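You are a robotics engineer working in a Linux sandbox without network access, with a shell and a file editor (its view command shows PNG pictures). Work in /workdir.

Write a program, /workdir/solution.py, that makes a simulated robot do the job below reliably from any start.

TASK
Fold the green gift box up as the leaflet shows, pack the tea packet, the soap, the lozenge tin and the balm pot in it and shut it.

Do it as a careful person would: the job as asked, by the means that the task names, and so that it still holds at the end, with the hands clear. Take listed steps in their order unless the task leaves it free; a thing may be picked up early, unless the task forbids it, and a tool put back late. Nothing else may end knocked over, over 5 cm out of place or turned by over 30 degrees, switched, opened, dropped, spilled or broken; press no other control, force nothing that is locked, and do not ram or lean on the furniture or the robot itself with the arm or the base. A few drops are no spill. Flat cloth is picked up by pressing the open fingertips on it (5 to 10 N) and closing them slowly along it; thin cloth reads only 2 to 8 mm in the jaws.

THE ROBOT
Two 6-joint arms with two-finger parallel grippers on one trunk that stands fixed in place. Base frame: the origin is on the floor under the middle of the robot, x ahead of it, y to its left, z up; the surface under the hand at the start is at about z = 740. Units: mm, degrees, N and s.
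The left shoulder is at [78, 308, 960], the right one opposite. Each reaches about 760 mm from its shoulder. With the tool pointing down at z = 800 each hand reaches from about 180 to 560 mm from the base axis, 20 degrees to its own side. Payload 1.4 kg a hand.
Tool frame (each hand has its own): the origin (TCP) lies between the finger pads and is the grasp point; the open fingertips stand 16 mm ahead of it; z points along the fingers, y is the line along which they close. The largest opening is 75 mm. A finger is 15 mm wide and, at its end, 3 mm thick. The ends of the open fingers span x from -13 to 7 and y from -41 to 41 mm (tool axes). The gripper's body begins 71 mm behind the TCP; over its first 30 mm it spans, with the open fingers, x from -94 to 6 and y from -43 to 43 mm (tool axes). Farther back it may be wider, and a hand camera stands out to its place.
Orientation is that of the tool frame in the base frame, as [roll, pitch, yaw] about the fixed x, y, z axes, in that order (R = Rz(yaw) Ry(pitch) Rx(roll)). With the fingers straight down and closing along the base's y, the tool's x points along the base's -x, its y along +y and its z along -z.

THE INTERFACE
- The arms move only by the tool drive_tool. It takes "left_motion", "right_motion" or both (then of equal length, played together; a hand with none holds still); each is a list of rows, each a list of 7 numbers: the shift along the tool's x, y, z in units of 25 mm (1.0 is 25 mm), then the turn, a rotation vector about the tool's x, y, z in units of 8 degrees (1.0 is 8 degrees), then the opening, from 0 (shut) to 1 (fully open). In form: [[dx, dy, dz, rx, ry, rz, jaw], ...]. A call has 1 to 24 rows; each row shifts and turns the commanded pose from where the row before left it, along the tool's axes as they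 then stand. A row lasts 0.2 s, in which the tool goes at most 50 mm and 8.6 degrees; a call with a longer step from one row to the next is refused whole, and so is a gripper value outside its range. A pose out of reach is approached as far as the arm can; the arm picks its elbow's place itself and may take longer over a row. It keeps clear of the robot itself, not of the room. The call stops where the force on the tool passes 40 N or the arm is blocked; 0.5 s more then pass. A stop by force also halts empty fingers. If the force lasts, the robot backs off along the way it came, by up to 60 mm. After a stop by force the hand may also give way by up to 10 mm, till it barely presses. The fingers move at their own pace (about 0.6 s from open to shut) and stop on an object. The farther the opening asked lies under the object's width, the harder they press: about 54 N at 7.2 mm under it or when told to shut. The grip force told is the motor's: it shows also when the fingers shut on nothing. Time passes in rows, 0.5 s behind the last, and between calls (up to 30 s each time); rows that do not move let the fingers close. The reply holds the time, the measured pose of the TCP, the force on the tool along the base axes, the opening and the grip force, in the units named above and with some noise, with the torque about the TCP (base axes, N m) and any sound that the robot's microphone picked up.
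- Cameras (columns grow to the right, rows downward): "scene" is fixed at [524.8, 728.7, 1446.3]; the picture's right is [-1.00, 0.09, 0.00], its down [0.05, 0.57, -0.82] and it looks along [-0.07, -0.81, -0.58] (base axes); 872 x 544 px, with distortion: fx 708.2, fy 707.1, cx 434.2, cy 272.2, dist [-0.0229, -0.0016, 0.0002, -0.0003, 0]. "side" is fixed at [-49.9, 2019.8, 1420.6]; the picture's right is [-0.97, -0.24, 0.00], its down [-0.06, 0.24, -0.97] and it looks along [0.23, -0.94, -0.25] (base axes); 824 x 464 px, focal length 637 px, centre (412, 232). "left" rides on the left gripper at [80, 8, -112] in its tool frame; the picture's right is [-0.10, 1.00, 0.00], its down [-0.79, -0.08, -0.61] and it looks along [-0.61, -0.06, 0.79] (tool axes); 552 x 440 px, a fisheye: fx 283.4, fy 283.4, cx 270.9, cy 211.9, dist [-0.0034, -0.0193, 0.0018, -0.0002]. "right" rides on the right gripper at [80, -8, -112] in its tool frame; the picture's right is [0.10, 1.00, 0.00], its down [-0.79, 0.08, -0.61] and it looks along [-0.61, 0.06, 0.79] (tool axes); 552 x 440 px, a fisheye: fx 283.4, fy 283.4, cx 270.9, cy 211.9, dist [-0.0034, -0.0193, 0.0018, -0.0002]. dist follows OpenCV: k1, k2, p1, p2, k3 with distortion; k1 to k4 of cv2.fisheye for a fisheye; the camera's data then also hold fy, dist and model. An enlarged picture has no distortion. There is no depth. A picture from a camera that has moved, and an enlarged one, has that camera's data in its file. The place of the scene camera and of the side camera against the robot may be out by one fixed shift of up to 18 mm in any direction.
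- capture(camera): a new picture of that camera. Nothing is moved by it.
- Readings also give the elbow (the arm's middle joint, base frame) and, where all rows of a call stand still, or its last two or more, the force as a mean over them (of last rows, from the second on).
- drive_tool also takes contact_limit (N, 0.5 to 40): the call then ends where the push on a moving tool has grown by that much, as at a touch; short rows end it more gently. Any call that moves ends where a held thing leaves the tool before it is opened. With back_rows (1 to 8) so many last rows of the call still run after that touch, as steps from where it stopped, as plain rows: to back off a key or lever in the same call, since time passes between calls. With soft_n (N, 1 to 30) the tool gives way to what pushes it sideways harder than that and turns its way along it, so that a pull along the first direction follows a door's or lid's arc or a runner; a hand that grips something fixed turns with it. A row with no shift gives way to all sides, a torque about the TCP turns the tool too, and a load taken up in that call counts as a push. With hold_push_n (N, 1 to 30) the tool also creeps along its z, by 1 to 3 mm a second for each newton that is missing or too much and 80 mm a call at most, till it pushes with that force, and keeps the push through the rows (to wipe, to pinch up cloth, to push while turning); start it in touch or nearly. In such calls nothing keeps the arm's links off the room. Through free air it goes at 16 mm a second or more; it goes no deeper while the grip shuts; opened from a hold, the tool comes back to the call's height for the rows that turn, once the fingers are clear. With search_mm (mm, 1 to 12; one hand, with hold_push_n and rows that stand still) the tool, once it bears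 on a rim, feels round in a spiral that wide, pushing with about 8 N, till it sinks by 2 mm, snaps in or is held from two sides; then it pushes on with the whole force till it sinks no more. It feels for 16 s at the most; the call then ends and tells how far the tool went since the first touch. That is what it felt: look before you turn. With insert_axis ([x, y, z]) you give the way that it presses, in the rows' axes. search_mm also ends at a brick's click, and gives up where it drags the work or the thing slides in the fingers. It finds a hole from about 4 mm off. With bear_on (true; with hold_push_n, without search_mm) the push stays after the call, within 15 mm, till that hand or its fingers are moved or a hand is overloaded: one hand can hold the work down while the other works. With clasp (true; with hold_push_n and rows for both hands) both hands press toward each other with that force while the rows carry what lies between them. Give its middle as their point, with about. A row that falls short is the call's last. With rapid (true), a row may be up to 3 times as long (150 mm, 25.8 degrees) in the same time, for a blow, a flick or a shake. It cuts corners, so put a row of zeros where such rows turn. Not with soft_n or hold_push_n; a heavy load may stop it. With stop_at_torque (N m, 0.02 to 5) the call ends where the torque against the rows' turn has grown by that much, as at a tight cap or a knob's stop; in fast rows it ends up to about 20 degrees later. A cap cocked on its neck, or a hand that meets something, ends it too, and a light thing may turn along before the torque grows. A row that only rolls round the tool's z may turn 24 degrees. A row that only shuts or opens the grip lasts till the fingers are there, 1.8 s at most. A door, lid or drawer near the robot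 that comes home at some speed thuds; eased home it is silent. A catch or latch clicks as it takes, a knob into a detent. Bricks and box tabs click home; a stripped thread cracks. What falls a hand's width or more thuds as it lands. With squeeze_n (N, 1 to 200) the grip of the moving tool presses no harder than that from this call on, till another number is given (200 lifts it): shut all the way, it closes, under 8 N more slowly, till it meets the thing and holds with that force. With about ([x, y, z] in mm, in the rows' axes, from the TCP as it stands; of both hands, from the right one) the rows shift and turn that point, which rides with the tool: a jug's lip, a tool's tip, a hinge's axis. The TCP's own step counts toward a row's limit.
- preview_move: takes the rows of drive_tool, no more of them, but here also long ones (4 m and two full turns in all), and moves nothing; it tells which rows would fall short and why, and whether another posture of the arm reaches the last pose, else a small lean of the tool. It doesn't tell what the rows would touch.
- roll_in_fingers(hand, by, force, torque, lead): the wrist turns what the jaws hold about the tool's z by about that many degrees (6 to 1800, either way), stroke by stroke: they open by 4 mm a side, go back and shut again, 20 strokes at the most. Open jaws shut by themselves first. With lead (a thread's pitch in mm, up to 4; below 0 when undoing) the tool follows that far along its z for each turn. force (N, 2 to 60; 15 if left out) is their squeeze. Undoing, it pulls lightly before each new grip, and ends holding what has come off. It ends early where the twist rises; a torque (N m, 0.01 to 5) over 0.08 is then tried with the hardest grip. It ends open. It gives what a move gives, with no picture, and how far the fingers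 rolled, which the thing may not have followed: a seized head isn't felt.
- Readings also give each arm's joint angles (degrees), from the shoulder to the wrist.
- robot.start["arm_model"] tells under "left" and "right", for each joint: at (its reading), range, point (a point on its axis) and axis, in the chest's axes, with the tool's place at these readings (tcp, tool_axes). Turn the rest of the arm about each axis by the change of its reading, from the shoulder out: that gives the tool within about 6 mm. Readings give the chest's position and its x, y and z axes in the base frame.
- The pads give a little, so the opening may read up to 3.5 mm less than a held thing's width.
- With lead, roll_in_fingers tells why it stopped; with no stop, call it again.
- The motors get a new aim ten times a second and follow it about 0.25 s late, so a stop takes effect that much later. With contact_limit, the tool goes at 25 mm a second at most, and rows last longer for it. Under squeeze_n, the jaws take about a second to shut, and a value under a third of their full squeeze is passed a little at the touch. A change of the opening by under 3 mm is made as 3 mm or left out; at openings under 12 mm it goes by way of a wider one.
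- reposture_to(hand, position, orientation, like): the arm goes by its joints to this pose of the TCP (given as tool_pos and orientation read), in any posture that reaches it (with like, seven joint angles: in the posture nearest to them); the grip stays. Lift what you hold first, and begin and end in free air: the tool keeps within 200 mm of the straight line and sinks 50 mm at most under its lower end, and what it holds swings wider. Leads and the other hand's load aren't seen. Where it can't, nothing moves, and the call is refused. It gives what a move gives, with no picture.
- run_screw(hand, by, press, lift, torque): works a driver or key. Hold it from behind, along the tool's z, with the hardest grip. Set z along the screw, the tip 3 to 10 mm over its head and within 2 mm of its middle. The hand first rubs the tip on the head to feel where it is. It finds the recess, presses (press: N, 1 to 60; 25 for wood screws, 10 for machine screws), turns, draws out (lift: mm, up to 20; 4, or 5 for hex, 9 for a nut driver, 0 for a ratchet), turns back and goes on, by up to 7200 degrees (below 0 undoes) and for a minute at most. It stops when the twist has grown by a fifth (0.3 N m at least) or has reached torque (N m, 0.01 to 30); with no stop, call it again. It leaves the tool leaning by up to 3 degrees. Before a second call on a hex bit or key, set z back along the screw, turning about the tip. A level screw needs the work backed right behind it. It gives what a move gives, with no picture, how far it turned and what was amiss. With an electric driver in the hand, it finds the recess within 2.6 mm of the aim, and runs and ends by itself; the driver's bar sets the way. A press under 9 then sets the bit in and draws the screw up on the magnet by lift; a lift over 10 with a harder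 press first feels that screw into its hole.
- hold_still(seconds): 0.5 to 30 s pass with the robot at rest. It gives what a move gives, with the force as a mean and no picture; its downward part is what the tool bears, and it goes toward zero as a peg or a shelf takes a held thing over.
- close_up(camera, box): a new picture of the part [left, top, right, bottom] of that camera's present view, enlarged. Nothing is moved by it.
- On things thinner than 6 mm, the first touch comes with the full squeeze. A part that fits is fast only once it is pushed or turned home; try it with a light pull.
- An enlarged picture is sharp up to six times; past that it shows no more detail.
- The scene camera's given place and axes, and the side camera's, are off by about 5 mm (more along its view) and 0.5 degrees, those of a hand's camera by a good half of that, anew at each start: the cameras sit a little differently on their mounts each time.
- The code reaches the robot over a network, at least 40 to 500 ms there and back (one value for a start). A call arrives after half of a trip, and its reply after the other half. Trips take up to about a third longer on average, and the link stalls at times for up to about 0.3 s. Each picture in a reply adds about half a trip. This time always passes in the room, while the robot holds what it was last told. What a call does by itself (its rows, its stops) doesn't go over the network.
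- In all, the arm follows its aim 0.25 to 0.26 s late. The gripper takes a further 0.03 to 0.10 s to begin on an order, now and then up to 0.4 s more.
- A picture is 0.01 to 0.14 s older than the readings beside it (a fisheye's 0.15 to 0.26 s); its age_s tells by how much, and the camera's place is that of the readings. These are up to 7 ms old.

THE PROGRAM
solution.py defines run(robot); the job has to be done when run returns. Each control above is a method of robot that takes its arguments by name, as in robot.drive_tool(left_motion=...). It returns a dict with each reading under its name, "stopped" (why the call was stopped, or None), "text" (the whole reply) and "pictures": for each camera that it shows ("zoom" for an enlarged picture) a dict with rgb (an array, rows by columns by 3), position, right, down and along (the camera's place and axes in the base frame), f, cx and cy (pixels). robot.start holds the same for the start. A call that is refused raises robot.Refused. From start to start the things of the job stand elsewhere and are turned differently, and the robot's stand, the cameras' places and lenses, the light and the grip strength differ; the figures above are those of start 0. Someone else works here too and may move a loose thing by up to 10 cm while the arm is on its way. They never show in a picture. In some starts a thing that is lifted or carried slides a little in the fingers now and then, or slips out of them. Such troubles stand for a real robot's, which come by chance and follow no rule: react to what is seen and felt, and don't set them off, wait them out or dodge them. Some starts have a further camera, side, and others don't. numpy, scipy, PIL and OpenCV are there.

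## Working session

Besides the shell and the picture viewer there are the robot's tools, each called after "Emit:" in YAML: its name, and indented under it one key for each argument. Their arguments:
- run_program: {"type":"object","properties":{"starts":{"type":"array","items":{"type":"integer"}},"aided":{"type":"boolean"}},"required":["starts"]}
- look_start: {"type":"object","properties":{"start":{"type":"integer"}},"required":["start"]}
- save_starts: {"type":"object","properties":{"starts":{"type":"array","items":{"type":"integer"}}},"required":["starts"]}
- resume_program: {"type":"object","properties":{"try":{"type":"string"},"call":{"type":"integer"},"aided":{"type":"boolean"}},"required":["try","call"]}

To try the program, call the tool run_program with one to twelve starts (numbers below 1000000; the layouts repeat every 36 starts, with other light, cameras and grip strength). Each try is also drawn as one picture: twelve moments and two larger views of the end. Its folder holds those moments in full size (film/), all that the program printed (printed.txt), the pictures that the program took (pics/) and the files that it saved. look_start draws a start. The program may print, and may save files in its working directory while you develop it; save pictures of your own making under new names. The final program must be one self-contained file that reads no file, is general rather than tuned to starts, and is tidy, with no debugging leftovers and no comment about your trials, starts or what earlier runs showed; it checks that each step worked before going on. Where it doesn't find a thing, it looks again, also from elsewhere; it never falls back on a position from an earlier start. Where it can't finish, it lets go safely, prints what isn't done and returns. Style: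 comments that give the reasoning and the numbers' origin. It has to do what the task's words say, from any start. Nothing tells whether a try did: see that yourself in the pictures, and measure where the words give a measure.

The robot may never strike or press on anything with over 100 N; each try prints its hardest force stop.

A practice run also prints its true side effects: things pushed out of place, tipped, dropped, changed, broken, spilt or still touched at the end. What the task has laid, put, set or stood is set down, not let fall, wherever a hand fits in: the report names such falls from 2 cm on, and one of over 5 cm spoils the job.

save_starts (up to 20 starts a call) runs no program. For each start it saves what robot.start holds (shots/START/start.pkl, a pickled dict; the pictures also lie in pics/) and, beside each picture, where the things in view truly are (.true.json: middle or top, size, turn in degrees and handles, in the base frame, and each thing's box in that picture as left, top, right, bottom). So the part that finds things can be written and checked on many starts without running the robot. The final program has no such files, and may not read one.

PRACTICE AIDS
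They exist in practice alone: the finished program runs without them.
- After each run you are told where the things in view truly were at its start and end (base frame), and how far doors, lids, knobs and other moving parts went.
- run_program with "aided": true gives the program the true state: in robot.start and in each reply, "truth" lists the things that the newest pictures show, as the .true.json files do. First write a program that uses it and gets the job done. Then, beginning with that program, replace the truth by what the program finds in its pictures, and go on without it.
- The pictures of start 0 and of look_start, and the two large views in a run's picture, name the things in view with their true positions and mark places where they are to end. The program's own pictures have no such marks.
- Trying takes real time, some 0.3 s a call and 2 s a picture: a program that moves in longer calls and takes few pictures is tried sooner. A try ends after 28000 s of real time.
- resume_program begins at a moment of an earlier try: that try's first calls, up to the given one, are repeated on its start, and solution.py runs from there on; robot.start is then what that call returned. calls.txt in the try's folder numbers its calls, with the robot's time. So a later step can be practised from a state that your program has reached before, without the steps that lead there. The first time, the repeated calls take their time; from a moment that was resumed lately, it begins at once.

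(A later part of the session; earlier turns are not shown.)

Emit:
run_program:
  starts: [6]
  aided: true

```text
start 6: the program ran to its end; ended at 468 s after 329 calls; force stops 0; side effects: none; picture: runs/018_start6/film.png
truly, at the start (base frame, mm): green gift box middle [497.0, -212.0, 741.0], turned 171.0 degrees; tea packet middle [379.0, 76.0, 758.0], turned -97.0 degrees; green gift box inside top [497.0, -214.0, 742.0], turned 171.0 degrees; soap middle [395.0, 170.0, 758.0], turned -97.0 degrees; lozenge tin middle [478.0, 156.0, 757.0], turned -97.0 degrees; balm pot middle [462.0, 62.0, 757.0], turned -99.0 degrees; green gift box right side middle [388.0, -195.0, 741.0], turned to 0.0 degrees (shut 90.0, open 0.0); green gift box right back ear middle [372.0, -293.0, 741.0], turned to 0.0 degrees (shut 90.0, open 0.0); goods board middle [429.0, 116.0, 744.0], turned -99.0 degrees; green gift box right front ear middle [404.0, -94.0, 741.0], turned to -0.0 degrees (shut 90.0, open 0.0); green gift box back wall middle [481.0, -311.0, 741.0], turned to -0.0 degrees (shut 90.0, open 0.0); green gift box right lid wing middle [365.0, -392.0, 741.0], turned to 0.0 degrees (shut 90.0, open 0.0); green gift box front wall middle [513.0, -113.0, 741.0], turned to -0.0 degrees (shut 90.0, open 0.0); green gift box wall top middle [517.0, -87.0, 741.0], turned to -0.0 degrees (shut 90.0, open 0.0); green gift box inner wall middle [521.0, -60.0, 741.0], turned to -0.0 degrees (shut 90.0, open 0.0); green gift box lid middle [466.0, -405.0, 741.0], turned to 0.0 degrees (shut 90.0, open 0.0)
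truly, at the end (base frame, mm): green gift box middle [438.0, -229.0, 741.0], turned 173.0 degrees; tea packet middle [379.0, 76.0, 758.0], turned -97.0 degrees; green gift box inside top [438.0, -231.0, 743.0], turned 173.0 degrees; soap middle [395.0, 170.0, 758.0], turned -97.0 degrees; lozenge tin middle [478.0, 156.0, 757.0], turned -97.0 degrees; balm pot middle [462.0, 62.0, 757.0], turned -99.0 degrees; green gift box lid flap middle [404.0, -495.0, 761.0], turned to 85.8 degrees (shut 90.0, open 0.0); green gift box lid middle [413.0, -423.0, 741.0], turned to 0.0 degrees (shut 90.0, open 0.0); green gift box right lid wing middle [330.0, -416.0, 760.0], turned to 88.2 degrees (shut 90.0, open 0.0); green gift box left lid wing middle [509.0, -439.0, 752.0], turned to 34.7 degrees (shut 90.0, open 0.0); green gift box back wall middle [425.0, -328.0, 741.0], turned to -0.0 degrees (shut 90.0, open 0.0); green gift box left back ear middle [523.0, -340.0, 762.0], turned to 0.1 degrees (shut 90.0, open 0.0); green gift box right back ear middle [325.0, -311.0, 764.0], turned to -28.5 degrees (shut 90.0, open 0.0); green gift box right side middle [350.0, -218.0, 765.0], turned to 83.0 degrees (shut 90.0, open 0.0); green gift box left side middle [537.0, -242.0, 762.0], turned to 58.3 degrees (shut 90.0, open 0.0); goods board middle [429.0, 116.0, 744.0], turned -99.0 degrees
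truly, parts that move: green gift box right side turns from 90 (shut) to 0 (open) degrees: 0 at the start, 0 to 153.3 on the way, 83 at the end; green gift box right back ear turns from 90 (shut) to 0 (open) degrees: 0 at the start, -39.6 to 0 on the way, -28.5 at the end; green gift box right front ear turns from 90 (shut) to 0 (open) degrees: -0 at the start, -39.6 to -0 on the way, -28 at the end; green gift box back wall turns from 90 (shut) to 0 (open) degrees: -0 at the start, -0.1 to 0.1 on the way, -0 at the end; green gift box right lid wing turns from 90 (shut) to 0 (open) degrees: 0 at the start, 0 to 168.7 on the way, 88.2 at the end; green gift box front wall turns from 90 (shut) to 0 (open) degrees: -0 at the start, -0 to 0.2 on the way, 0 at the end; green gift box wall top turns from 90 (shut) to 0 (open) degrees: -0 at the start, -0 to -0 on the way, -0 at the end; green gift box inner wall turns from 90 (shut) to 0 (open) degrees: -0 at the start, -0 to -0 on the way, 0 at the end
```

```bash
cd /workdir/src; X=squeezed ./lg
```

```text
== runs/018_start6
-- right side {}
16 slid r[52,51,3] lag[-4,1,-2] F[-9,-2,8] w75/0 | 456 -220 174 
26 down r[103,-3,-0] lag[-0,3,-0] F[-3,-1,20] w75/0 | 454 -220 174 
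28 tilted 36 w63 r[88,-3,18] lag[2,3,1] F[1,-1,20] w53/0 | 458 -221 174 rs:24
29 peak 51 r[88,-3,18] lag[2,3,1] F[1,-1,20] w53/0 | 458 -221 174 rs:22
38 down r[103,-1,2] lag[-4,1,0] F[-2,-0,21] w75/0 | 458 -221 174 rs:22
40 tilted 36 w55 r[85,-1,18] lag[-2,1,-2] F[9,2,23] w53/7 | 457 -220 174 rs:74
41 peak 79 r[85,-1,18] lag[-2,1,-2] F[9,2,23] w53/7 | 464 -222 173 rs:67
46 slid r[25,36,4] lag[-3,1,-3] F[-6,-2,7] w75/0 | 454 -225 174 rs:34
55 down r[97,-1,2] lag[-1,1,0] F[-0,-1,23] w74/0 | 454 -225 174 rs:34
57 tilted 24 w56 r[77,-2,11] lag[5,2,0] F[1,-2,23] w46/0 | 453 -225 174 rs:87
59 peak 147 r[65,-3,6] lag[-2,3,-3] F[-2,-0,22] w19/2 | 453 -225 174 rs:139 rfe:-2 rbe:-2
67 down r[72,-1,2] lag[-1,1,-0] F[0,1,22] w74/0 | 454 -225 174 rs:70
69 tilted 24 w69 r[59,-2,14] lag[5,2,0] F[7,2,20] w58/0 | 453 -224 174 rs:102
71 peak 175 r[48,-2,9] lag[-9,2,-6] F[8,1,23] w27/5 | 454 -224 174 rs:150 rfe:-27 rbe:-27
79 down r[71,-1,2] lag[-2,1,1] F[1,1,22] w75/0 | 455 -224 174 rs:80 rfe:-8 rbe:-9
81 tilted 24 w62 r[54,-2,11] lag[5,2,2] F[7,2,22] w49/0 | 453 -223 174 rs:116 rfe:-8 rbe:-9
83 peak 175 r[46,-3,8] lag[-10,3,-6] F[7,1,24] w28/6 | 454 -223 174 rs:153 rfe:-40 rbe:-40
86  look rs  495/535 451 -228 174 rs:86 rfe:-9 rbe:-29  ERR rfe:20
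== mark rightside call 87 t 128.7
-- left side {'squeeze': 18}
93 down r[-100,-1,-4] lag[-3,1,3] F[2,0,21] w74/0 | 455 -224 174 rs:85
  NOTE 95 ['stopped in row 10 (right hand): the held thing left the tool; the commanded pose is now the measured one']
95 tilted 40 w62 r[-92,1,25] lag[0,0,0] F[-1,1,-0] w53/0 | 449 -224 175 rs:85 rbe:-29 ls:25
97 peak 149 r[-59,1,-3] lag[-11,-1,8] F[-6,1,21] w10/0 | 447 -223 175 rs:85 rfe:-29 rbe:-29 ls:25
106 down r[-94,-2,-1] lag[-5,2,3] F[-4,-2,23] w74/0 | 439 -223 175 rs:85 rfe:-29 ls:20
108 tilted 40 w51 r[-61,-3,9] lag[-18,3,7] F[-10,1,17] w44/7 | 406 -222 178 rs:84 rfe:-28 ls:55
109 peak 89 r[-61,-3,9] lag[-18,3,7] F[-10,1,17] w44/7 | 406 -221 178 rs:84 rfe:-28 ls:55
114 slid r[-45,34,-0] lag[6,-1,1] F[8,1,6] w74/1 | 442 -223 177 rs:84 rfe:-28 rbe:-29 ls:27
124 down r[-92,-1,-1] lag[-6,1,3] F[-3,0,22] w74/0 | 441 -223 177 rs:84 rfe:-28 ls:23
126 tilted 36 w52 r[-61,-4,8] lag[-19,4,7] F[-8,0,17] w43/16 | 407 -223 180 rs:84 rfe:-28 ls:56
127 peak 86 r[-61,-4,8] lag[-19,4,7] F[-8,0,17] w43/16 | 407 -223 180 rs:84 rfe:-28 ls:56
132 slid r[-44,31,-1] lag[8,-0,1] F[8,-0,4] w75/0 | 440 -224 178 rs:84 rfe:-28 rbe:-29 ls:27
142 down r[-92,-1,-1] lag[-5,1,3] F[-4,-1,22] w75/0 | 441 -224 178 rs:84 rfe:-28 ls:27
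144 tilted 36 w52 r[-61,-4,7] lag[-19,4,8] F[-8,-2,16] w41/2 | 411 -224 180 rs:83 rfe:-28 ls:70
146 peak 152 r[-59,-4,9] lag[-7,4,-5] F[-3,3,20] w34/11 | 408 -224 180 rs:83 rfe:-28 ls:75
151 slid r[-49,33,-0] lag[13,-1,1] F[7,1,6] w75/0 | 436 -224 179 rs:83 rfe:-28 rbe:-29 ls:38
161 down r[-88,-0,-1] lag[-5,0,3] F[-3,-0,20] w75/0 | 435 -224 179 rs:83 rfe:-28 ls:30
163 tilted 24 w52 r[-58,-2,3] lag[-19,2,7] F[-9,-1,16] w40/0 | 416 -223 181 rs:83 rfe:-28 ls:81
165 peak 150 r[-47,-2,-1] lag[-14,2,4] F[-2,2,17] w14/7 | 413 -224 181 rs:83 rfe:-28 rbe:-29 ls:116
== mark leftside call 169 t 253.4
-- right wing {'squeeze': 11}
171 slid r[-39,36,-0] lag[7,-3,1] F[9,-1,6] w74/0 | 440 -223 180 rs:83 rfe:-28 rbe:-29 ls:59
181 down r[102,210,1] lag[-9,-0,-1] F[1,1,22] w74/0 | 441 -223 180 rs:83 rfe:-28 rbe:-29 ls:59
183 tilted 32 w63 r[86,209,16] lag[-5,1,0] F[9,-0,25] w52/8 | 440 -224 179 rs:83 rfe:-28 rbe:-29 rw:52 ls:59
184 peak 51 r[86,209,16] lag[-5,1,0] F[9,-0,25] w52/8 | 440 -224 179 rs:83 rfe:-28 rbe:-29 rw:52 ls:59
187  look rs  423/461 443 -228 179 rs:84 rfe:-28 rbe:-29 rw:27 ls:59  ERR rw:4
189  look r  90/106 443 -228 179 rs:84 rfe:-28 rbe:-29 rw:27 ls:59  ERR rw:4
193 down r[102,207,1] lag[-14,3,1] F[-3,0,21] w75/0 | 440 -224 179 rs:83 rfe:-28 rbe:-29 rw:23 ls:59
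195 tilted 28 w53 r[83,207,13] lag[-10,3,-1] F[6,0,19] w48/7 | 440 -224 179 rs:83 rfe:-28 rbe:-29 rw:64 ls:59
196 peak 81 r[83,207,13] lag[-10,3,-1] F[6,0,19] w48/7 | 440 -224 180 rs:83 rfe:-28 rbe:-29 rw:63 ls:59
205 down r[100,206,2] lag[-14,4,0] F[-3,0,21] w75/0 | 440 -224 180 rs:83 rfe:-28 rbe:-29 rw:31 ls:59
207 tilted 24 w51 r[78,206,10] lag[-7,4,0] F[-0,2,21] w43/0 | 439 -224 179 rs:83 rfe:-28 rbe:-29 rw:82 ls:59
209 peak 161 r[66,206,5] lag[-12,4,-1] F[5,-1,22] w16/2 | 439 -225 179 rs:83 rfe:-28 rbe:-29 rw:143 ls:59
218 down r[85,207,2] lag[-13,3,0] F[-1,-0,20] w75/0 | 439 -225 179 rs:83 rfe:-28 rbe:-29 rw:73 ls:59
220 tilted 24 w60 r[65,206,10] lag[-5,4,2] F[7,-1,22] w47/0 | 438 -225 179 rs:83 rfe:-28 rbe:-29 rw:98 ls:59
222 peak 175 r[49,206,3] lag[-10,4,0] F[-2,1,21] w10/22 | 438 -225 179 rs:83 rbe:-29 rw:169 ls:59
== mark rightwing call 226 t 328.0
-- left wing {'ease': 0}
228  look r  87/107 441 -229 179 rs:84 rfe:-28 rbe:-29 rw:92 ls:59  ERR rw:3
232 down r[-86,209,-3] lag[-6,1,2] F[7,-2,23] w74/0 | 438 -225 179 rs:83 rbe:-29 rw:89 ls:59
234 tilted 40 w59 r[-63,209,11] lag[-14,1,8] F[-5,-0,17] w47/0 | 439 -226 179 rs:83 rbe:-29 rw:89 ls:59 lw:14
236 peak 160 r[-47,211,-2] lag[-13,-1,6] F[-5,-2,17] w6/0 | 439 -226 179 rs:83 rbe:-29 rw:89 ls:59 lw:14
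239  look rs  338/368 438 -230 179 rs:84 rfe:-28 rbe:-29 rw:91 ls:59 lw:18  ERR lw:4
241  look r  91/108 438 -230 179 rs:84 rfe:-28 rbe:-29 rw:91 ls:59 lw:18  ERR lw:4
245 down r[-85,211,0] lag[-6,-1,2] F[-4,2,22] w74/0 | 435 -226 179 rs:83 rbe:-29 rw:89 ls:59 lw:3
247 tilted 40 w50 r[-56,209,9] lag[-15,1,7] F[-5,0,16] w38/0 | 436 -226 179 rs:83 rbe:-29 rw:89 ls:59 lw:10
249 peak 162 r[-43,211,-1] lag[-14,-1,4] F[-5,-4,16] w7/0 | 436 -227 179 rs:83 rbe:-29 rw:89 ls:59 lw:10
252  look rs  351/377 436 -231 179 rs:84 rfe:-28 rbe:-29 rw:90 ls:59 lw:15  ERR lw:5
254  look r  89/106 436 -231 179 rs:84 rfe:-28 rbe:-29 rw:90 ls:59 lw:14  ERR lw:5
258 down r[-87,210,0] lag[-4,-0,2] F[3,-0,22] w75/0 | 434 -227 178 rs:83 rbe:-29 rw:89 ls:59 lw:10
260 tilted 40 w52 r[-66,211,15] lag[-7,-1,1] F[-7,1,13] w50/6 | 434 -227 178 rs:83 rbe:-29 rw:89 ls:59 lw:82
261 peak 83 r[-66,211,15] lag[-7,-1,1] F[-7,1,13] w50/6 | 434 -227 178 rs:83 rbe:-29 rw:89 ls:59 lw:82
270 down r[-80,210,1] lag[-1,-0,1] F[-4,1,22] w75/0 | 428 -224 177 rs:83 rbe:-29 rw:89 ls:58 lw:5
272 tilted 24 w53 r[-57,208,6] lag[-10,2,5] F[-6,-1,17] w43/0 | 428 -224 177 rs:83 rbe:-29 rw:89 ls:58 lw:18
274 peak 171 r[-41,209,-0] lag[-9,1,4] F[-6,-1,14] w10/0 | 428 -224 177 rs:83 rbe:-29 rw:89 ls:58 lw:18
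277  look rs  381/416 426 -228 176 rs:84 rfe:-28 rbe:-29 rw:90 ls:59 lw:24  ERR lw:5
279  look r  92/110 426 -228 176 rs:84 rfe:-28 rbe:-29 rw:90 ls:59 lw:24  ERR lw:5
283 down r[-84,211,1] lag[-5,-1,1] F[-4,0,23] w75/0 | 423 -225 176 rs:83 rbe:-29 rw:89 ls:58 lw:19
285 tilted 32 w52 r[-64,212,10] lag[-8,-2,4] F[-4,-1,15] w46/3 | 418 -221 173 rs:83 rbe:-28 rw:88 ls:58 lw:64
287 peak 160 r[-58,215,9] lag[2,-5,-5] F[-7,-2,17] w35/11 | 410 -220 171 rs:83 rbe:-28 rw:88 ls:58 lw:55
== mark leftwing call 291 t 416.2
-- tuck {}
293 slid r[-40,30,1] lag[3,2,-0] F[0,-1,6] w74/0 | 448 -226 173 rs:83 rfe:-28 rbe:-28 ls:58
303 down r[1,278,-1] lag[-1,-1,1] F[-3,1,22] w74/0 | 447 -225 173 rs:83 rbe:-28 rw:88 ls:58 lw:35
305 tilted 40 w58 r[0,261,17] lag[-0,-0,2] F[4,8,22] w53/6 | 447 -228 173 tuc:69 rs:83 rbe:-28 rw:88 ls:58 lw:35
306 peak 66 r[0,261,17] lag[-0,-0,2] F[4,8,22] w53/6 | 448 -222 173 tuc:62 rs:83 rbe:-28 rw:88 ls:58 lw:35
311 slid r[20,45,2] lag[-14,-4,-1] F[-1,-2,5] w75/0 | 439 -230 173 rs:83 rfe:-28 rbe:-28 ls:58
321 down r[7,270,2] lag[-7,1,0] F[-4,2,22] w75/0 | 438 -230 173 tuc:32 rs:83 rbe:-28 rw:88 ls:58 lw:35
323 tilted 24 w51 r[7,251,9] lag[-7,4,1] F[2,5,23] w50/0 | 438 -230 173 tuc:89 rs:83 rbe:-28 rw:88 ls:58 lw:35
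325 peak 164 r[8,234,2] lag[-8,2,0] F[-2,5,24] w14/13 | 438 -230 173 tuc:164 rs:83 rbe:-28 rw:88 ls:58 lw:35
== mark tuck call 329 t 468.3
end 468.3 real 812
```

```bash
cd /workdir; ls -la src; wc -l src/*.py
```

```text
total 96
drwxr-xr-x 2 agent agent  4096 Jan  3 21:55 .
drwxr-xr-x 9 agent agent  4096 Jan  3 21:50 ..
-rw-r--r-- 1 agent agent 13316 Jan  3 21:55 a_core.py
-rw-r--r-- 1 agent agent  6045 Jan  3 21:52 b_box.py
-rw-r--r-- 1 agent agent 20002 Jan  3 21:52 c_see.py
-rw-r--r-- 1 agent agent  7764 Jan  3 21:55 d_job.py
-rw-r--r-- 1 agent agent   463 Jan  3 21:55 e1.py
-rwxr-xr-x 1 agent agent   298 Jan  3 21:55 lg
-rwxr-xr-x 1 agent agent   589 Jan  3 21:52 mk
-rw-r--r-- 1 agent agent   998 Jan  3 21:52 mos.py
-rw-r--r-- 1 agent agent  1000 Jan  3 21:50 off.py
-rw-r--r-- 1 agent agent   445 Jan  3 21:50 t1.py
-rw-r--r-- 1 agent agent  1334 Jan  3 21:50 t2.py
-rw-r--r-- 1 agent agent  2077 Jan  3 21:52 y_draw.py
-rw-r--r-- 1 agent agent  3871 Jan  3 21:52 z_dev.py
  325 src/a_core.py
  130 src/b_box.py
  390 src/c_see.py
  162 src/d_job.py
   10 src/e1.py
   16 src/mos.py
   17 src/off.py
    8 src/t1.py
   19 src/t2.py
   32 src/y_draw.py
   62 src/z_dev.py
 1171 total
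```

```bash
cd /workdir/src; cat a_core.py b_box.py
```

```text
"""Fold the gift box, pack the four goods and shut it."""
from collections import namedtuple

import cv2
import numpy as np
from scipy.optimize import least_squares
from scipy.spatial.transform import Rotation

TABLE = 740.0   # height of the table top, from the task
HALF = 0.8      # half the card's thickness: the jaws read 1.6 mm on it
UP = np.array([0.0, 0.0, 1.0])


class Trouble(Exception):
    """A step could not be done; the text says which."""


# --------------------------------------------------------------------------
# Poses (4 x 4 matrices; mm and degrees)
# --------------------------------------------------------------------------

def unit(v):
    v = np.asarray(v, float)
    return v / (np.linalg.norm(v, axis=-1, keepdims=True) + 1e-12)


def sin(degrees):
    return np.sin(np.radians(degrees))


def cos(degrees):
    return np.cos(np.radians(degrees))


def heading(x, y):
    return np.degrees(np.arctan2(y, x))


def wrap(degrees, period=360.0):
    return (degrees + period / 2) % period - period / 2


def shift(x, y, z):
    pose = np.eye(4)
    pose[:3, 3] = x, y, z
    return pose


def turn(vector, about=(0, 0, 0)):
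    """The turn by a rotation vector about a point."""
    pose = np.eye(4)
    pose[:3, :3] = cv2.Rodrigues(np.radians(np.asarray(vector, float)))[0]
    pose[:3, 3] = about - pose[:3, :3] @ about
    return pose


def turn_of(pose):
    return Rotation.from_matrix(pose[:3, :3]).as_rotvec(degrees=True)


def frame(x, y, z, origin=(0, 0, 0)):
    """The pose with these axes, made square since given axes are rounded."""
    u, _, v = np.linalg.svd(np.column_stack([x, y, z]))
    pose = shift(*origin)
    pose[:3, :3] = u @ v
    return pose


def inv(pose):
    return np.linalg.inv(pose)


def apply(pose, points):
    return np.asarray(points, float) @ pose[:3, :3].T + pose[:3, 3]


def between(a, b, part):
    pose = a @ turn(turn_of(inv(a) @ b) * part)
    pose[:3, 3] += (b - a)[:3, 3] * part
    return pose


def gap(a, b):
    """Distance and angle between two poses."""
    return np.linalg.norm((b - a)[:3, 3]), np.linalg.norm(turn_of(inv(a) @ b))


def nudge(values, about=(0, 0, 0)):
    """A small shift (first three values) and turn (last three)."""
    return shift(*values[:3]) @ turn(values[3:], about)


def twists(points, directions):
    """Per degree about each axis: how the origin shifts, and the turn in radians."""
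    spin = np.radians(np.atleast_2d(directions))
    return np.hstack([np.cross(points, spin), spin])


def nudge_twists(about):
    return np.vstack([np.eye(3, 6), twists(about, np.eye(3))])


# --------------------------------------------------------------------------
# The arms
# --------------------------------------------------------------------------

TIP = np.array([3.0, 0.0, 16.0])   # foremost point of the rounded fingertips
WIDE = 75.0                        # largest opening
WORK = np.array([400.0, -200.0, TABLE])   # any point amid the work: pivot of corrections

# A point of a path: the tool's true pose, the opening (None: as before), and
# the force that the point `at` of the tool is to exert there.
Way = namedtuple("Way", "pose jaw force at", defaults=(None, (0, 0, 0), TIP))


class Arm:
    """One arm: its kinematics, its errors, and what it was last told."""

    JOINTS = [0, 1, 3, 4, 5, 6]   # the third of the seven readings is always zero
    # Nm per radian, from the joints' lag against the force read while pressing.
    STIFFNESS = np.array([80.0, 80, 80, 10, 10, 10])
    # Degrees by which friction leaves each joint short of its command.
    FRICTION = np.array([0.2, 0.35, 0.3, 0.3, 0.2, 0.25])
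    # The elbow is straight at 14 degrees; this keeps some bend in hand.
    LEAST_ELBOW = 30.0

    def __init__(self, name, start):
        self.name = name
        model = start["arm_model"][name]
        chest = np.round(start["chest position"])
        self.home = np.array(model["at"])[self.JOINTS]
        self.limits = np.array(model["range"])[self.JOINTS].T
        self.points = np.array(model["point"])[self.JOINTS] + chest
        self.axes = unit(np.array(model["axis"])[self.JOINTS])
        self.tool = frame(*model["tool_axes"], np.array(model["tcp"]) + chest)
        self.offsets = np.zeros(6)   # true joint angles less their readings
        self.footing = np.eye(4)     # what is left of the error beside those
        self.sag = np.zeros(6)       # steady lag of the joints in free air
        self.drag = np.zeros(6)      # friction that the command now makes up for
        self.joints = self.home
        self.note(start)
        self.restart()
        self.jaw = min(WIDE, self.width)

    def chain(self, joints):
        """The tool's pose, and a point and the direction of each joint's axis."""
        pose, points, axes = np.eye(4), [], []
        for point, axis, angle in zip(self.points, self.axes, joints - self.home):
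            points.append(apply(pose, point))
            axes.append(pose[:3, :3] @ axis)
            pose = pose @ turn(axis * angle, point)
        return pose @ self.tool, np.array(points), np.array(axes)

    def solve(self, pose, joints, margin=0.0):
        """Joint angles for a pose, and by how much (mm) they miss it."""
        low, high = self.limits[0] + margin, self.limits[1] - margin
        if margin:
            low[2] = self.LEAST_ELBOW
        for _ in range(40):
            now, points, axes = self.chain(joints)
            # A radian counts as 200 mm, about the length of the hand.
            miss = np.r_[(pose - now)[:3, 3], 200 * np.radians(turn_of(pose @ inv(now)))]
            if np.linalg.norm(miss) < 0.05:
                break
            slope = np.r_[np.cross(axes, now[:3, 3] - points).T, 200 * axes.T]
            step = np.degrees(slope.T @ np.linalg.solve(slope @ slope.T + 20 * np.eye(6), miss))
            joints = np.clip(joints + step * min(1, 25 / np.abs(step).max()), low, high)
        return joints, np.linalg.norm(miss)

    def note(self, reply):
        """Take in the readings of a reply."""
        self.reading = shift(*reply[self.name + "_tool_pos"])
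        self.reading[:3, :3] = Rotation.from_euler(
            "xyz", reply[self.name + "_orientation"], degrees=True).as_matrix()
        rounded = np.array(reply[self.name + "_joint angles"])[self.JOINTS]
        self.joints = self.solve(self.reading, rounded)[0]
        self.width = reply[self.name + "_gripper_width"]
        self.grip = reply[self.name + "_finger_force"]
        self.force = np.array(reply[self.name + "_wrist_force"])

    def restart(self):
        """At the start and after a stop the commanded pose is the measured one."""
        self.command = self.reading
        self.drag = np.zeros(6)
        self.way = Way(self.pose)

    def true_pose(self, joints):
        return self.footing @ self.chain(joints + self.offsets)[0]

    @property
    def pose(self):
        return self.true_pose(self.joints)

    def posture(self, pose, margin=4.0):
        """True joint angles for a true pose, or None where it is out of reach."""
        facing = heading(*(pose[:2, 3] - self.points[0, :2]))
        roll = wrap(facing - heading(*pose[:2, 1]) + 90)
        guess = np.array([facing, 20, 90, 70, 90, np.clip(roll, -100, 100)])
        joints, miss = self.solve(inv(self.footing) @ pose, guess, margin)
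        return joints if miss < 1 else None

    def strain(self, joints, way):
        """The joints are springs: degrees to command beyond their place for a force."""
        pose, points, axes = self.chain(joints)
        torque = np.cross(axes, apply(pose, way.at) - points) @ way.force / 1000
        return np.degrees(torque / self.STIFFNESS)

    def reaches(self, *ways):
        for way in ways:
            way = way if isinstance(way, Way) else Way(way)
            joints = self.posture(way.pose)
            if joints is None:
                return False
            told = joints - self.offsets + self.strain(joints, way)
            if told[2] < self.LEAST_ELBOW - 6 or (np.clip(told, *self.limits) != told).any():
                return False
        return True

    def outward(self, point):
        """The level direction from this arm's shoulder to a point."""
        return unit((point - self.points[0]) * [1, 1, 0])

    def aim(self, way, before):
        """The pose to command for a way point, and the true joints there."""
        joints, _ = self.solve(inv(self.footing) @ way.pose, before, 1.0)
        self.drag = np.clip(self.drag + joints - before, -self.FRICTION, self.FRICTION)
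        told = joints - self.offsets + self.strain(joints, way) + self.drag + self.sag
        return self.chain(np.clip(told, *self.limits))[0], joints

    def steps(self, ways, speed, spin):
        """Way points one row apart, at most `speed` mm and `spin` degrees."""
        last, steps = self.way._replace(jaw=self.jaw), []
        for way in ways:
            way = way if isinstance(way, Way) else Way(way)
            way = way._replace(jaw=last.jaw if way.jaw is None else way.jaw)
            far, angle = gap(last.pose, way.pose)
            # 12 N a row moves the command by some 30 mm and 5 degrees.
            push = np.linalg.norm(np.subtract(way.force, last.force))
            count = max(1, int(np.ceil(max(far / speed, angle / spin, push / 12) - 1e-6)))
            for part in np.arange(1, count + 1) / count:
                force = np.multiply(last.force, 1 - part) + np.multiply(way.force, part)
                steps.append(Way(between(last.pose, way.pose, part), way.jaw, force, way.at))
            last = way
        return steps


class Rig:
    """Moves the arms along paths given as true poses."""

    def __init__(self, robot):
        self.robot = robot
        self.left, self.right = (Arm(name, robot.start) for name in ("left", "right"))
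        self.arms = (self.left, self.right)
        self.heard = ""   # the text of the last move's replies, for the sounds in it

    def note(self, reply):
        for arm in self.arms:
            arm.note(reply)
        self.heard += reply["text"]

    def move(self, arm, *ways, **options):
        return self.move_both({arm: ways}, **options)

    def move_both(self, paths, speed=40.0, spin=8.0, **options):
        """Play the arms' paths together. False where the move was stopped."""
        self.heard = ""
        steps = {arm: arm.steps(ways, speed, spin) for arm, ways in paths.items()}
        joints = {arm: arm.solve(inv(arm.footing) @ arm.way.pose, arm.joints + arm.offsets)[0]
                  for arm in paths}
        rows = {arm: [] for arm in paths}
        for index in range(max(map(len, steps.values()))):
            aims = {}
            for arm in paths:
                arm.way = steps[arm][min(index, len(steps[arm]) - 1)]
                arm.jaw = arm.way.jaw
                aims[arm], joints[arm] = arm.aim(arm.way, joints[arm])
            # The interface refuses rows of over 50 mm or 8.6 degrees.
            parts = 1 + int(max(np.divide(gap(arm.command, aims[arm]), (49, 8.5)).max()
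                                for arm in paths))
            for arm in paths:
                for left in range(parts, 0, -1):
                    pose = between(arm.command, aims[arm], 1 / left)
                    step, arm.command = inv(arm.command) @ pose, pose
                    row = np.r_[step[:3, 3] / 25, turn_of(step) / 8, np.clip(arm.jaw / WIDE, 0, 1)]
                    rows[arm].append(row.tolist())
        for first in range(0, len(rows[arm]), 24):
            motions = {arm.name + "_motion": rows[arm][first:first + 24] for arm in paths}
            reply = self.robot.drive_tool(**motions, **options)
            self.note(reply)
            if reply["stopped"]:
                for arm in paths:
                    arm.restart()
                return False
        return True

    def settle(self, arm, within=1.0):
        """In free air: take out what the tool still lies off its way point."""
        for _ in range(2):
            if gap(arm.pose, arm.way.pose)[0] < within:
                return
            now = arm.joints + arm.offsets
            lag = arm.solve(inv(arm.footing) @ arm.way.pose, now, 1.0)[0] - now
            arm.sag = np.clip(arm.sag + 0.8 * lag, -2, 2)
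            self.move(arm, arm.way)

    def route(self, arm, goal, height, jaw=None):
        """Way points up to `height`, across and down to the goal."""
        ends = [shift(0, 0, max(0.0, height - pose[2, 3])) @ pose for pose in (arm.way.pose, goal)]
        there = arm.posture(goal, 1.0)
        if there is None:
            raise Trouble(f"the {arm.name} hand does not reach {np.round(goal[:3, 3])}")
        here = arm.joints + arm.offsets
        ways = [Way(ends[0])] if ends[0][2, 3] > arm.way.pose[2, 3] + 1 else []
        # Turning as the joints would keeps the wrist's roll within its range.
        count = 1 + int(np.abs(there - here).max() / 40)
        for part in np.arange(1, count + 1) / count:
            pose = arm.footing @ arm.chain(here + (there - here) * part)[0]
            pose[:3, 3] = between(*ends, part)[:3, 3]
            ways.append(Way(pose, jaw))
        return ways + [Way(goal, jaw)]

    def travel(self, arm, goal, height, jaw=None):
        return self.move(arm, *self.route(arm, goal, height, jaw), speed=45)


# --------------------------------------------------------------------------
# The blank
# --------------------------------------------------------------------------
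# Its own axes: origin amid the base, y toward the lid, z up. The outlines were
# measured in close-ups of the flat blank. A fold's angle is 0 when flat and 90
# in the finished box.

Panel = namedtuple("Panel", "parent hinge out outline")


def make_panels():
    """Each panel's parent, the middle of its fold, the way it points, its outline."""
    def both(half):
        return half + [(-x, y) for x, y in half[::-1]]

    panels = {
        "base": (None, (0, 0), (1, 0), both([(86.3, -75.6), (86.3, 75.6)])),
        "front": ("base", (0, -75.6), (0, -1), both([(87.2, -124), (87.2, -75.6)])),
        "top": ("front", (0, -124), (0, -1), both([(84.3, -130), (84.3, -124)])),
        "inner": ("top", (0, -130), (0, -1), both(
            [(28.7, -176.7), (31, -179.4), (63, -179.4), (65.3, -176.7), (80.5, -176.7),
             (84.3, -130)])),
        "back": ("base", (0, 75.6), (0, 1), both([(87.2, 75.6), (87.2, 124.3)])),
        "lid": ("back", (0, 124.3), (0, 1), both([(82.4, 124.3), (82.4, 267.3)])),
        "tuck": ("lid", (0, 267.3), (0, 1), both([(77.4, 267.3), (66.5, 308.6)])),
    }
    for side, s in (("right ", 1), ("left ", -1)):
        for name, parent, (x, y), out, outline in (
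            ("side", "base", (86.3, 0), (s, 0),
             [(86.3, -72.7), (134.6, -72.7), (134.6, 72.7), (86.3, 72.7)]),
            ("front ear", side + "side", (110, -72.7), (0, -1),
             [(88.4, -132.8), (123, -132.8), (132.5, -113.7), (132.5, -72.7), (88.4, -72.7)]),
            ("back ear", side + "side", (110, 72.7), (0, 1),
             [(88.4, 72.7), (132.5, 72.7), (132.5, 108.5), (123, 127.8), (88.4, 127.8)]),
            ("wing", "lid", (82.4, 210), (s, 0),
             [(82.4, 130), (88, 132), (95, 137), (104, 146), (115, 160), (124.4, 175),
              (124.4, 245.3), (82.4, 260.6)]),
        ):
            panels[side + name] = (parent, (s * x, y), out, [(s * u, v) for u, v in outline][::s])
    return {name: Panel(parent, np.r_[hinge, 0.0], np.r_[out, 0.0], np.array(outline, float))
            for name, (parent, hinge, out, outline) in panels.items()}


PANELS = make_panels()
NAMES = list(PANELS)
FOLDS = NAMES[1:]
# The two slots in the base, clockwise since they are holes.
SLOTS = [np.array([(a, -72.2), (a, -67.8), (b, -67.8), (b, -72.2)])
         for a, b in ((30, 63), (-63, -30))]


def lineage(name):
    """The folds between the base and a panel."""
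    return [] if name == "base" else lineage(PANELS[name].parent) + [name]


MOVED_BY = np.array([[fold in lineage(name) for fold in FOLDS] for name in NAMES])


def within(outline, points):
    """Which points lie inside a polygon."""
    a, b = outline, np.roll(outline, -1, 0)
    x, y = points[:, 0, None], points[:, 1, None]
    across = (a[:, 1] > y) != (b[:, 1] > y)
    reach = a[:, 0] + (b[:, 0] - a[:, 0]) * (y - a[:, 1]) / (b[:, 1] - a[:, 1] + 1e-12)
    return (across & (x < reach)).sum(1) % 2 == 1


def cut_edges(spacing=4.0):
    """Points on all cut edges of the flat blank, their outward normals and panels."""
    points, normals, owners = [], [], []
    for owner, outline in [*enumerate(p.outline for p in PANELS.values()), *((0, s) for s in SLOTS)]:
        for a, b in zip(outline, np.roll(outline, -1, 0)):
            count = int((np.linalg.norm(b - a) - 2) / spacing)
            along = unit(b - a)
            for k in range(count):
                points.append([*((a + b) / 2 + along * spacing * (k - (count - 1) / 2)), 0])
                normals.append([along[1], -along[0], 0])
                owners.append(owner)
    points, normals, owners = map(np.array, (points, normals, owners))
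    beside = points + 0.3 * normals
    joined = (np.any([within(panel.outline, beside) for panel in PANELS.values()], 0)
              & ~np.any([within(slot, beside) for slot in SLOTS], 0))
    return points[~joined], normals[~joined], owners[~joined]


EDGE_POINTS, EDGE_NORMALS, EDGE_OWNERS = cut_edges()


def panel_poses(pose, angles):
    """For each panel, the pose that takes its flat outline to where it is."""
    poses = {"base": pose}
    for name, angle in zip(FOLDS, angles):
        panel = PANELS[name]
        poses[name] = poses[panel.parent] @ turn(np.cross(panel.out, UP) * angle, panel.hinge)
    return np.array(list(poses.values()))


def showing_edges(poses, eye, focal, chosen):
    """Of the chosen edge points, those at which green ends as seen from `eye`.

    That is where no panel hides the point, and either no panel lies behind it
    or the card's brown core shows at least a pixel wide. Gives the points, the
    directions along their edges, and their indices.
    """
    index = np.flatnonzero(chosen)
    own = poses[EDGE_OWNERS[index]]
    points = np.einsum("nij,nj->ni", own[:, :3, :3], EDGE_POINTS[index]) + own[:, :3, 3]
    normals = np.einsum("nij,nj->ni", own[:, :3, :3], EDGE_NORMALS[index])
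    sight = unit(eye - points)
    slant = (own[:, :3, 2] * sight).sum(1)
    faces = own[:, :3, 2] * np.sign(slant)[:, None]
    points = points + HALF * faces
    per_mm = focal / np.linalg.norm(eye - points, axis=1)
    core = 2 * HALF * (normals * sight).sum(1) * per_mm > 1
    along = np.cross(faces, normals)
    beside = points + unit(np.cross(along, sight)) * (2 / per_mm)[:, None]
    hidden = np.abs(slant) < 0.1   # a face seen edge-on shows no green
    backed = np.zeros(len(index), bool)
    for k, (pose, panel) in enumerate(zip(poses, PANELS.values())):
        start, ends = (eye - pose[:3, 3]) @ pose[:3, :3], (beside - pose[:3, 3]) @ pose[:3, :3]
        part = start[2] / (start[2] - ends[:, 2] + 1e-9)
        hit = within(panel.outline, start + (ends - start) * part[:, None])
        hit &= (part > 0) & (EDGE_OWNERS[index] != k)
        hidden |= hit & (part < 1.01)
        backed |= hit
    shows = ~hidden & (core | ~backed)
    return points[shows], along[shows], index[shows]
```

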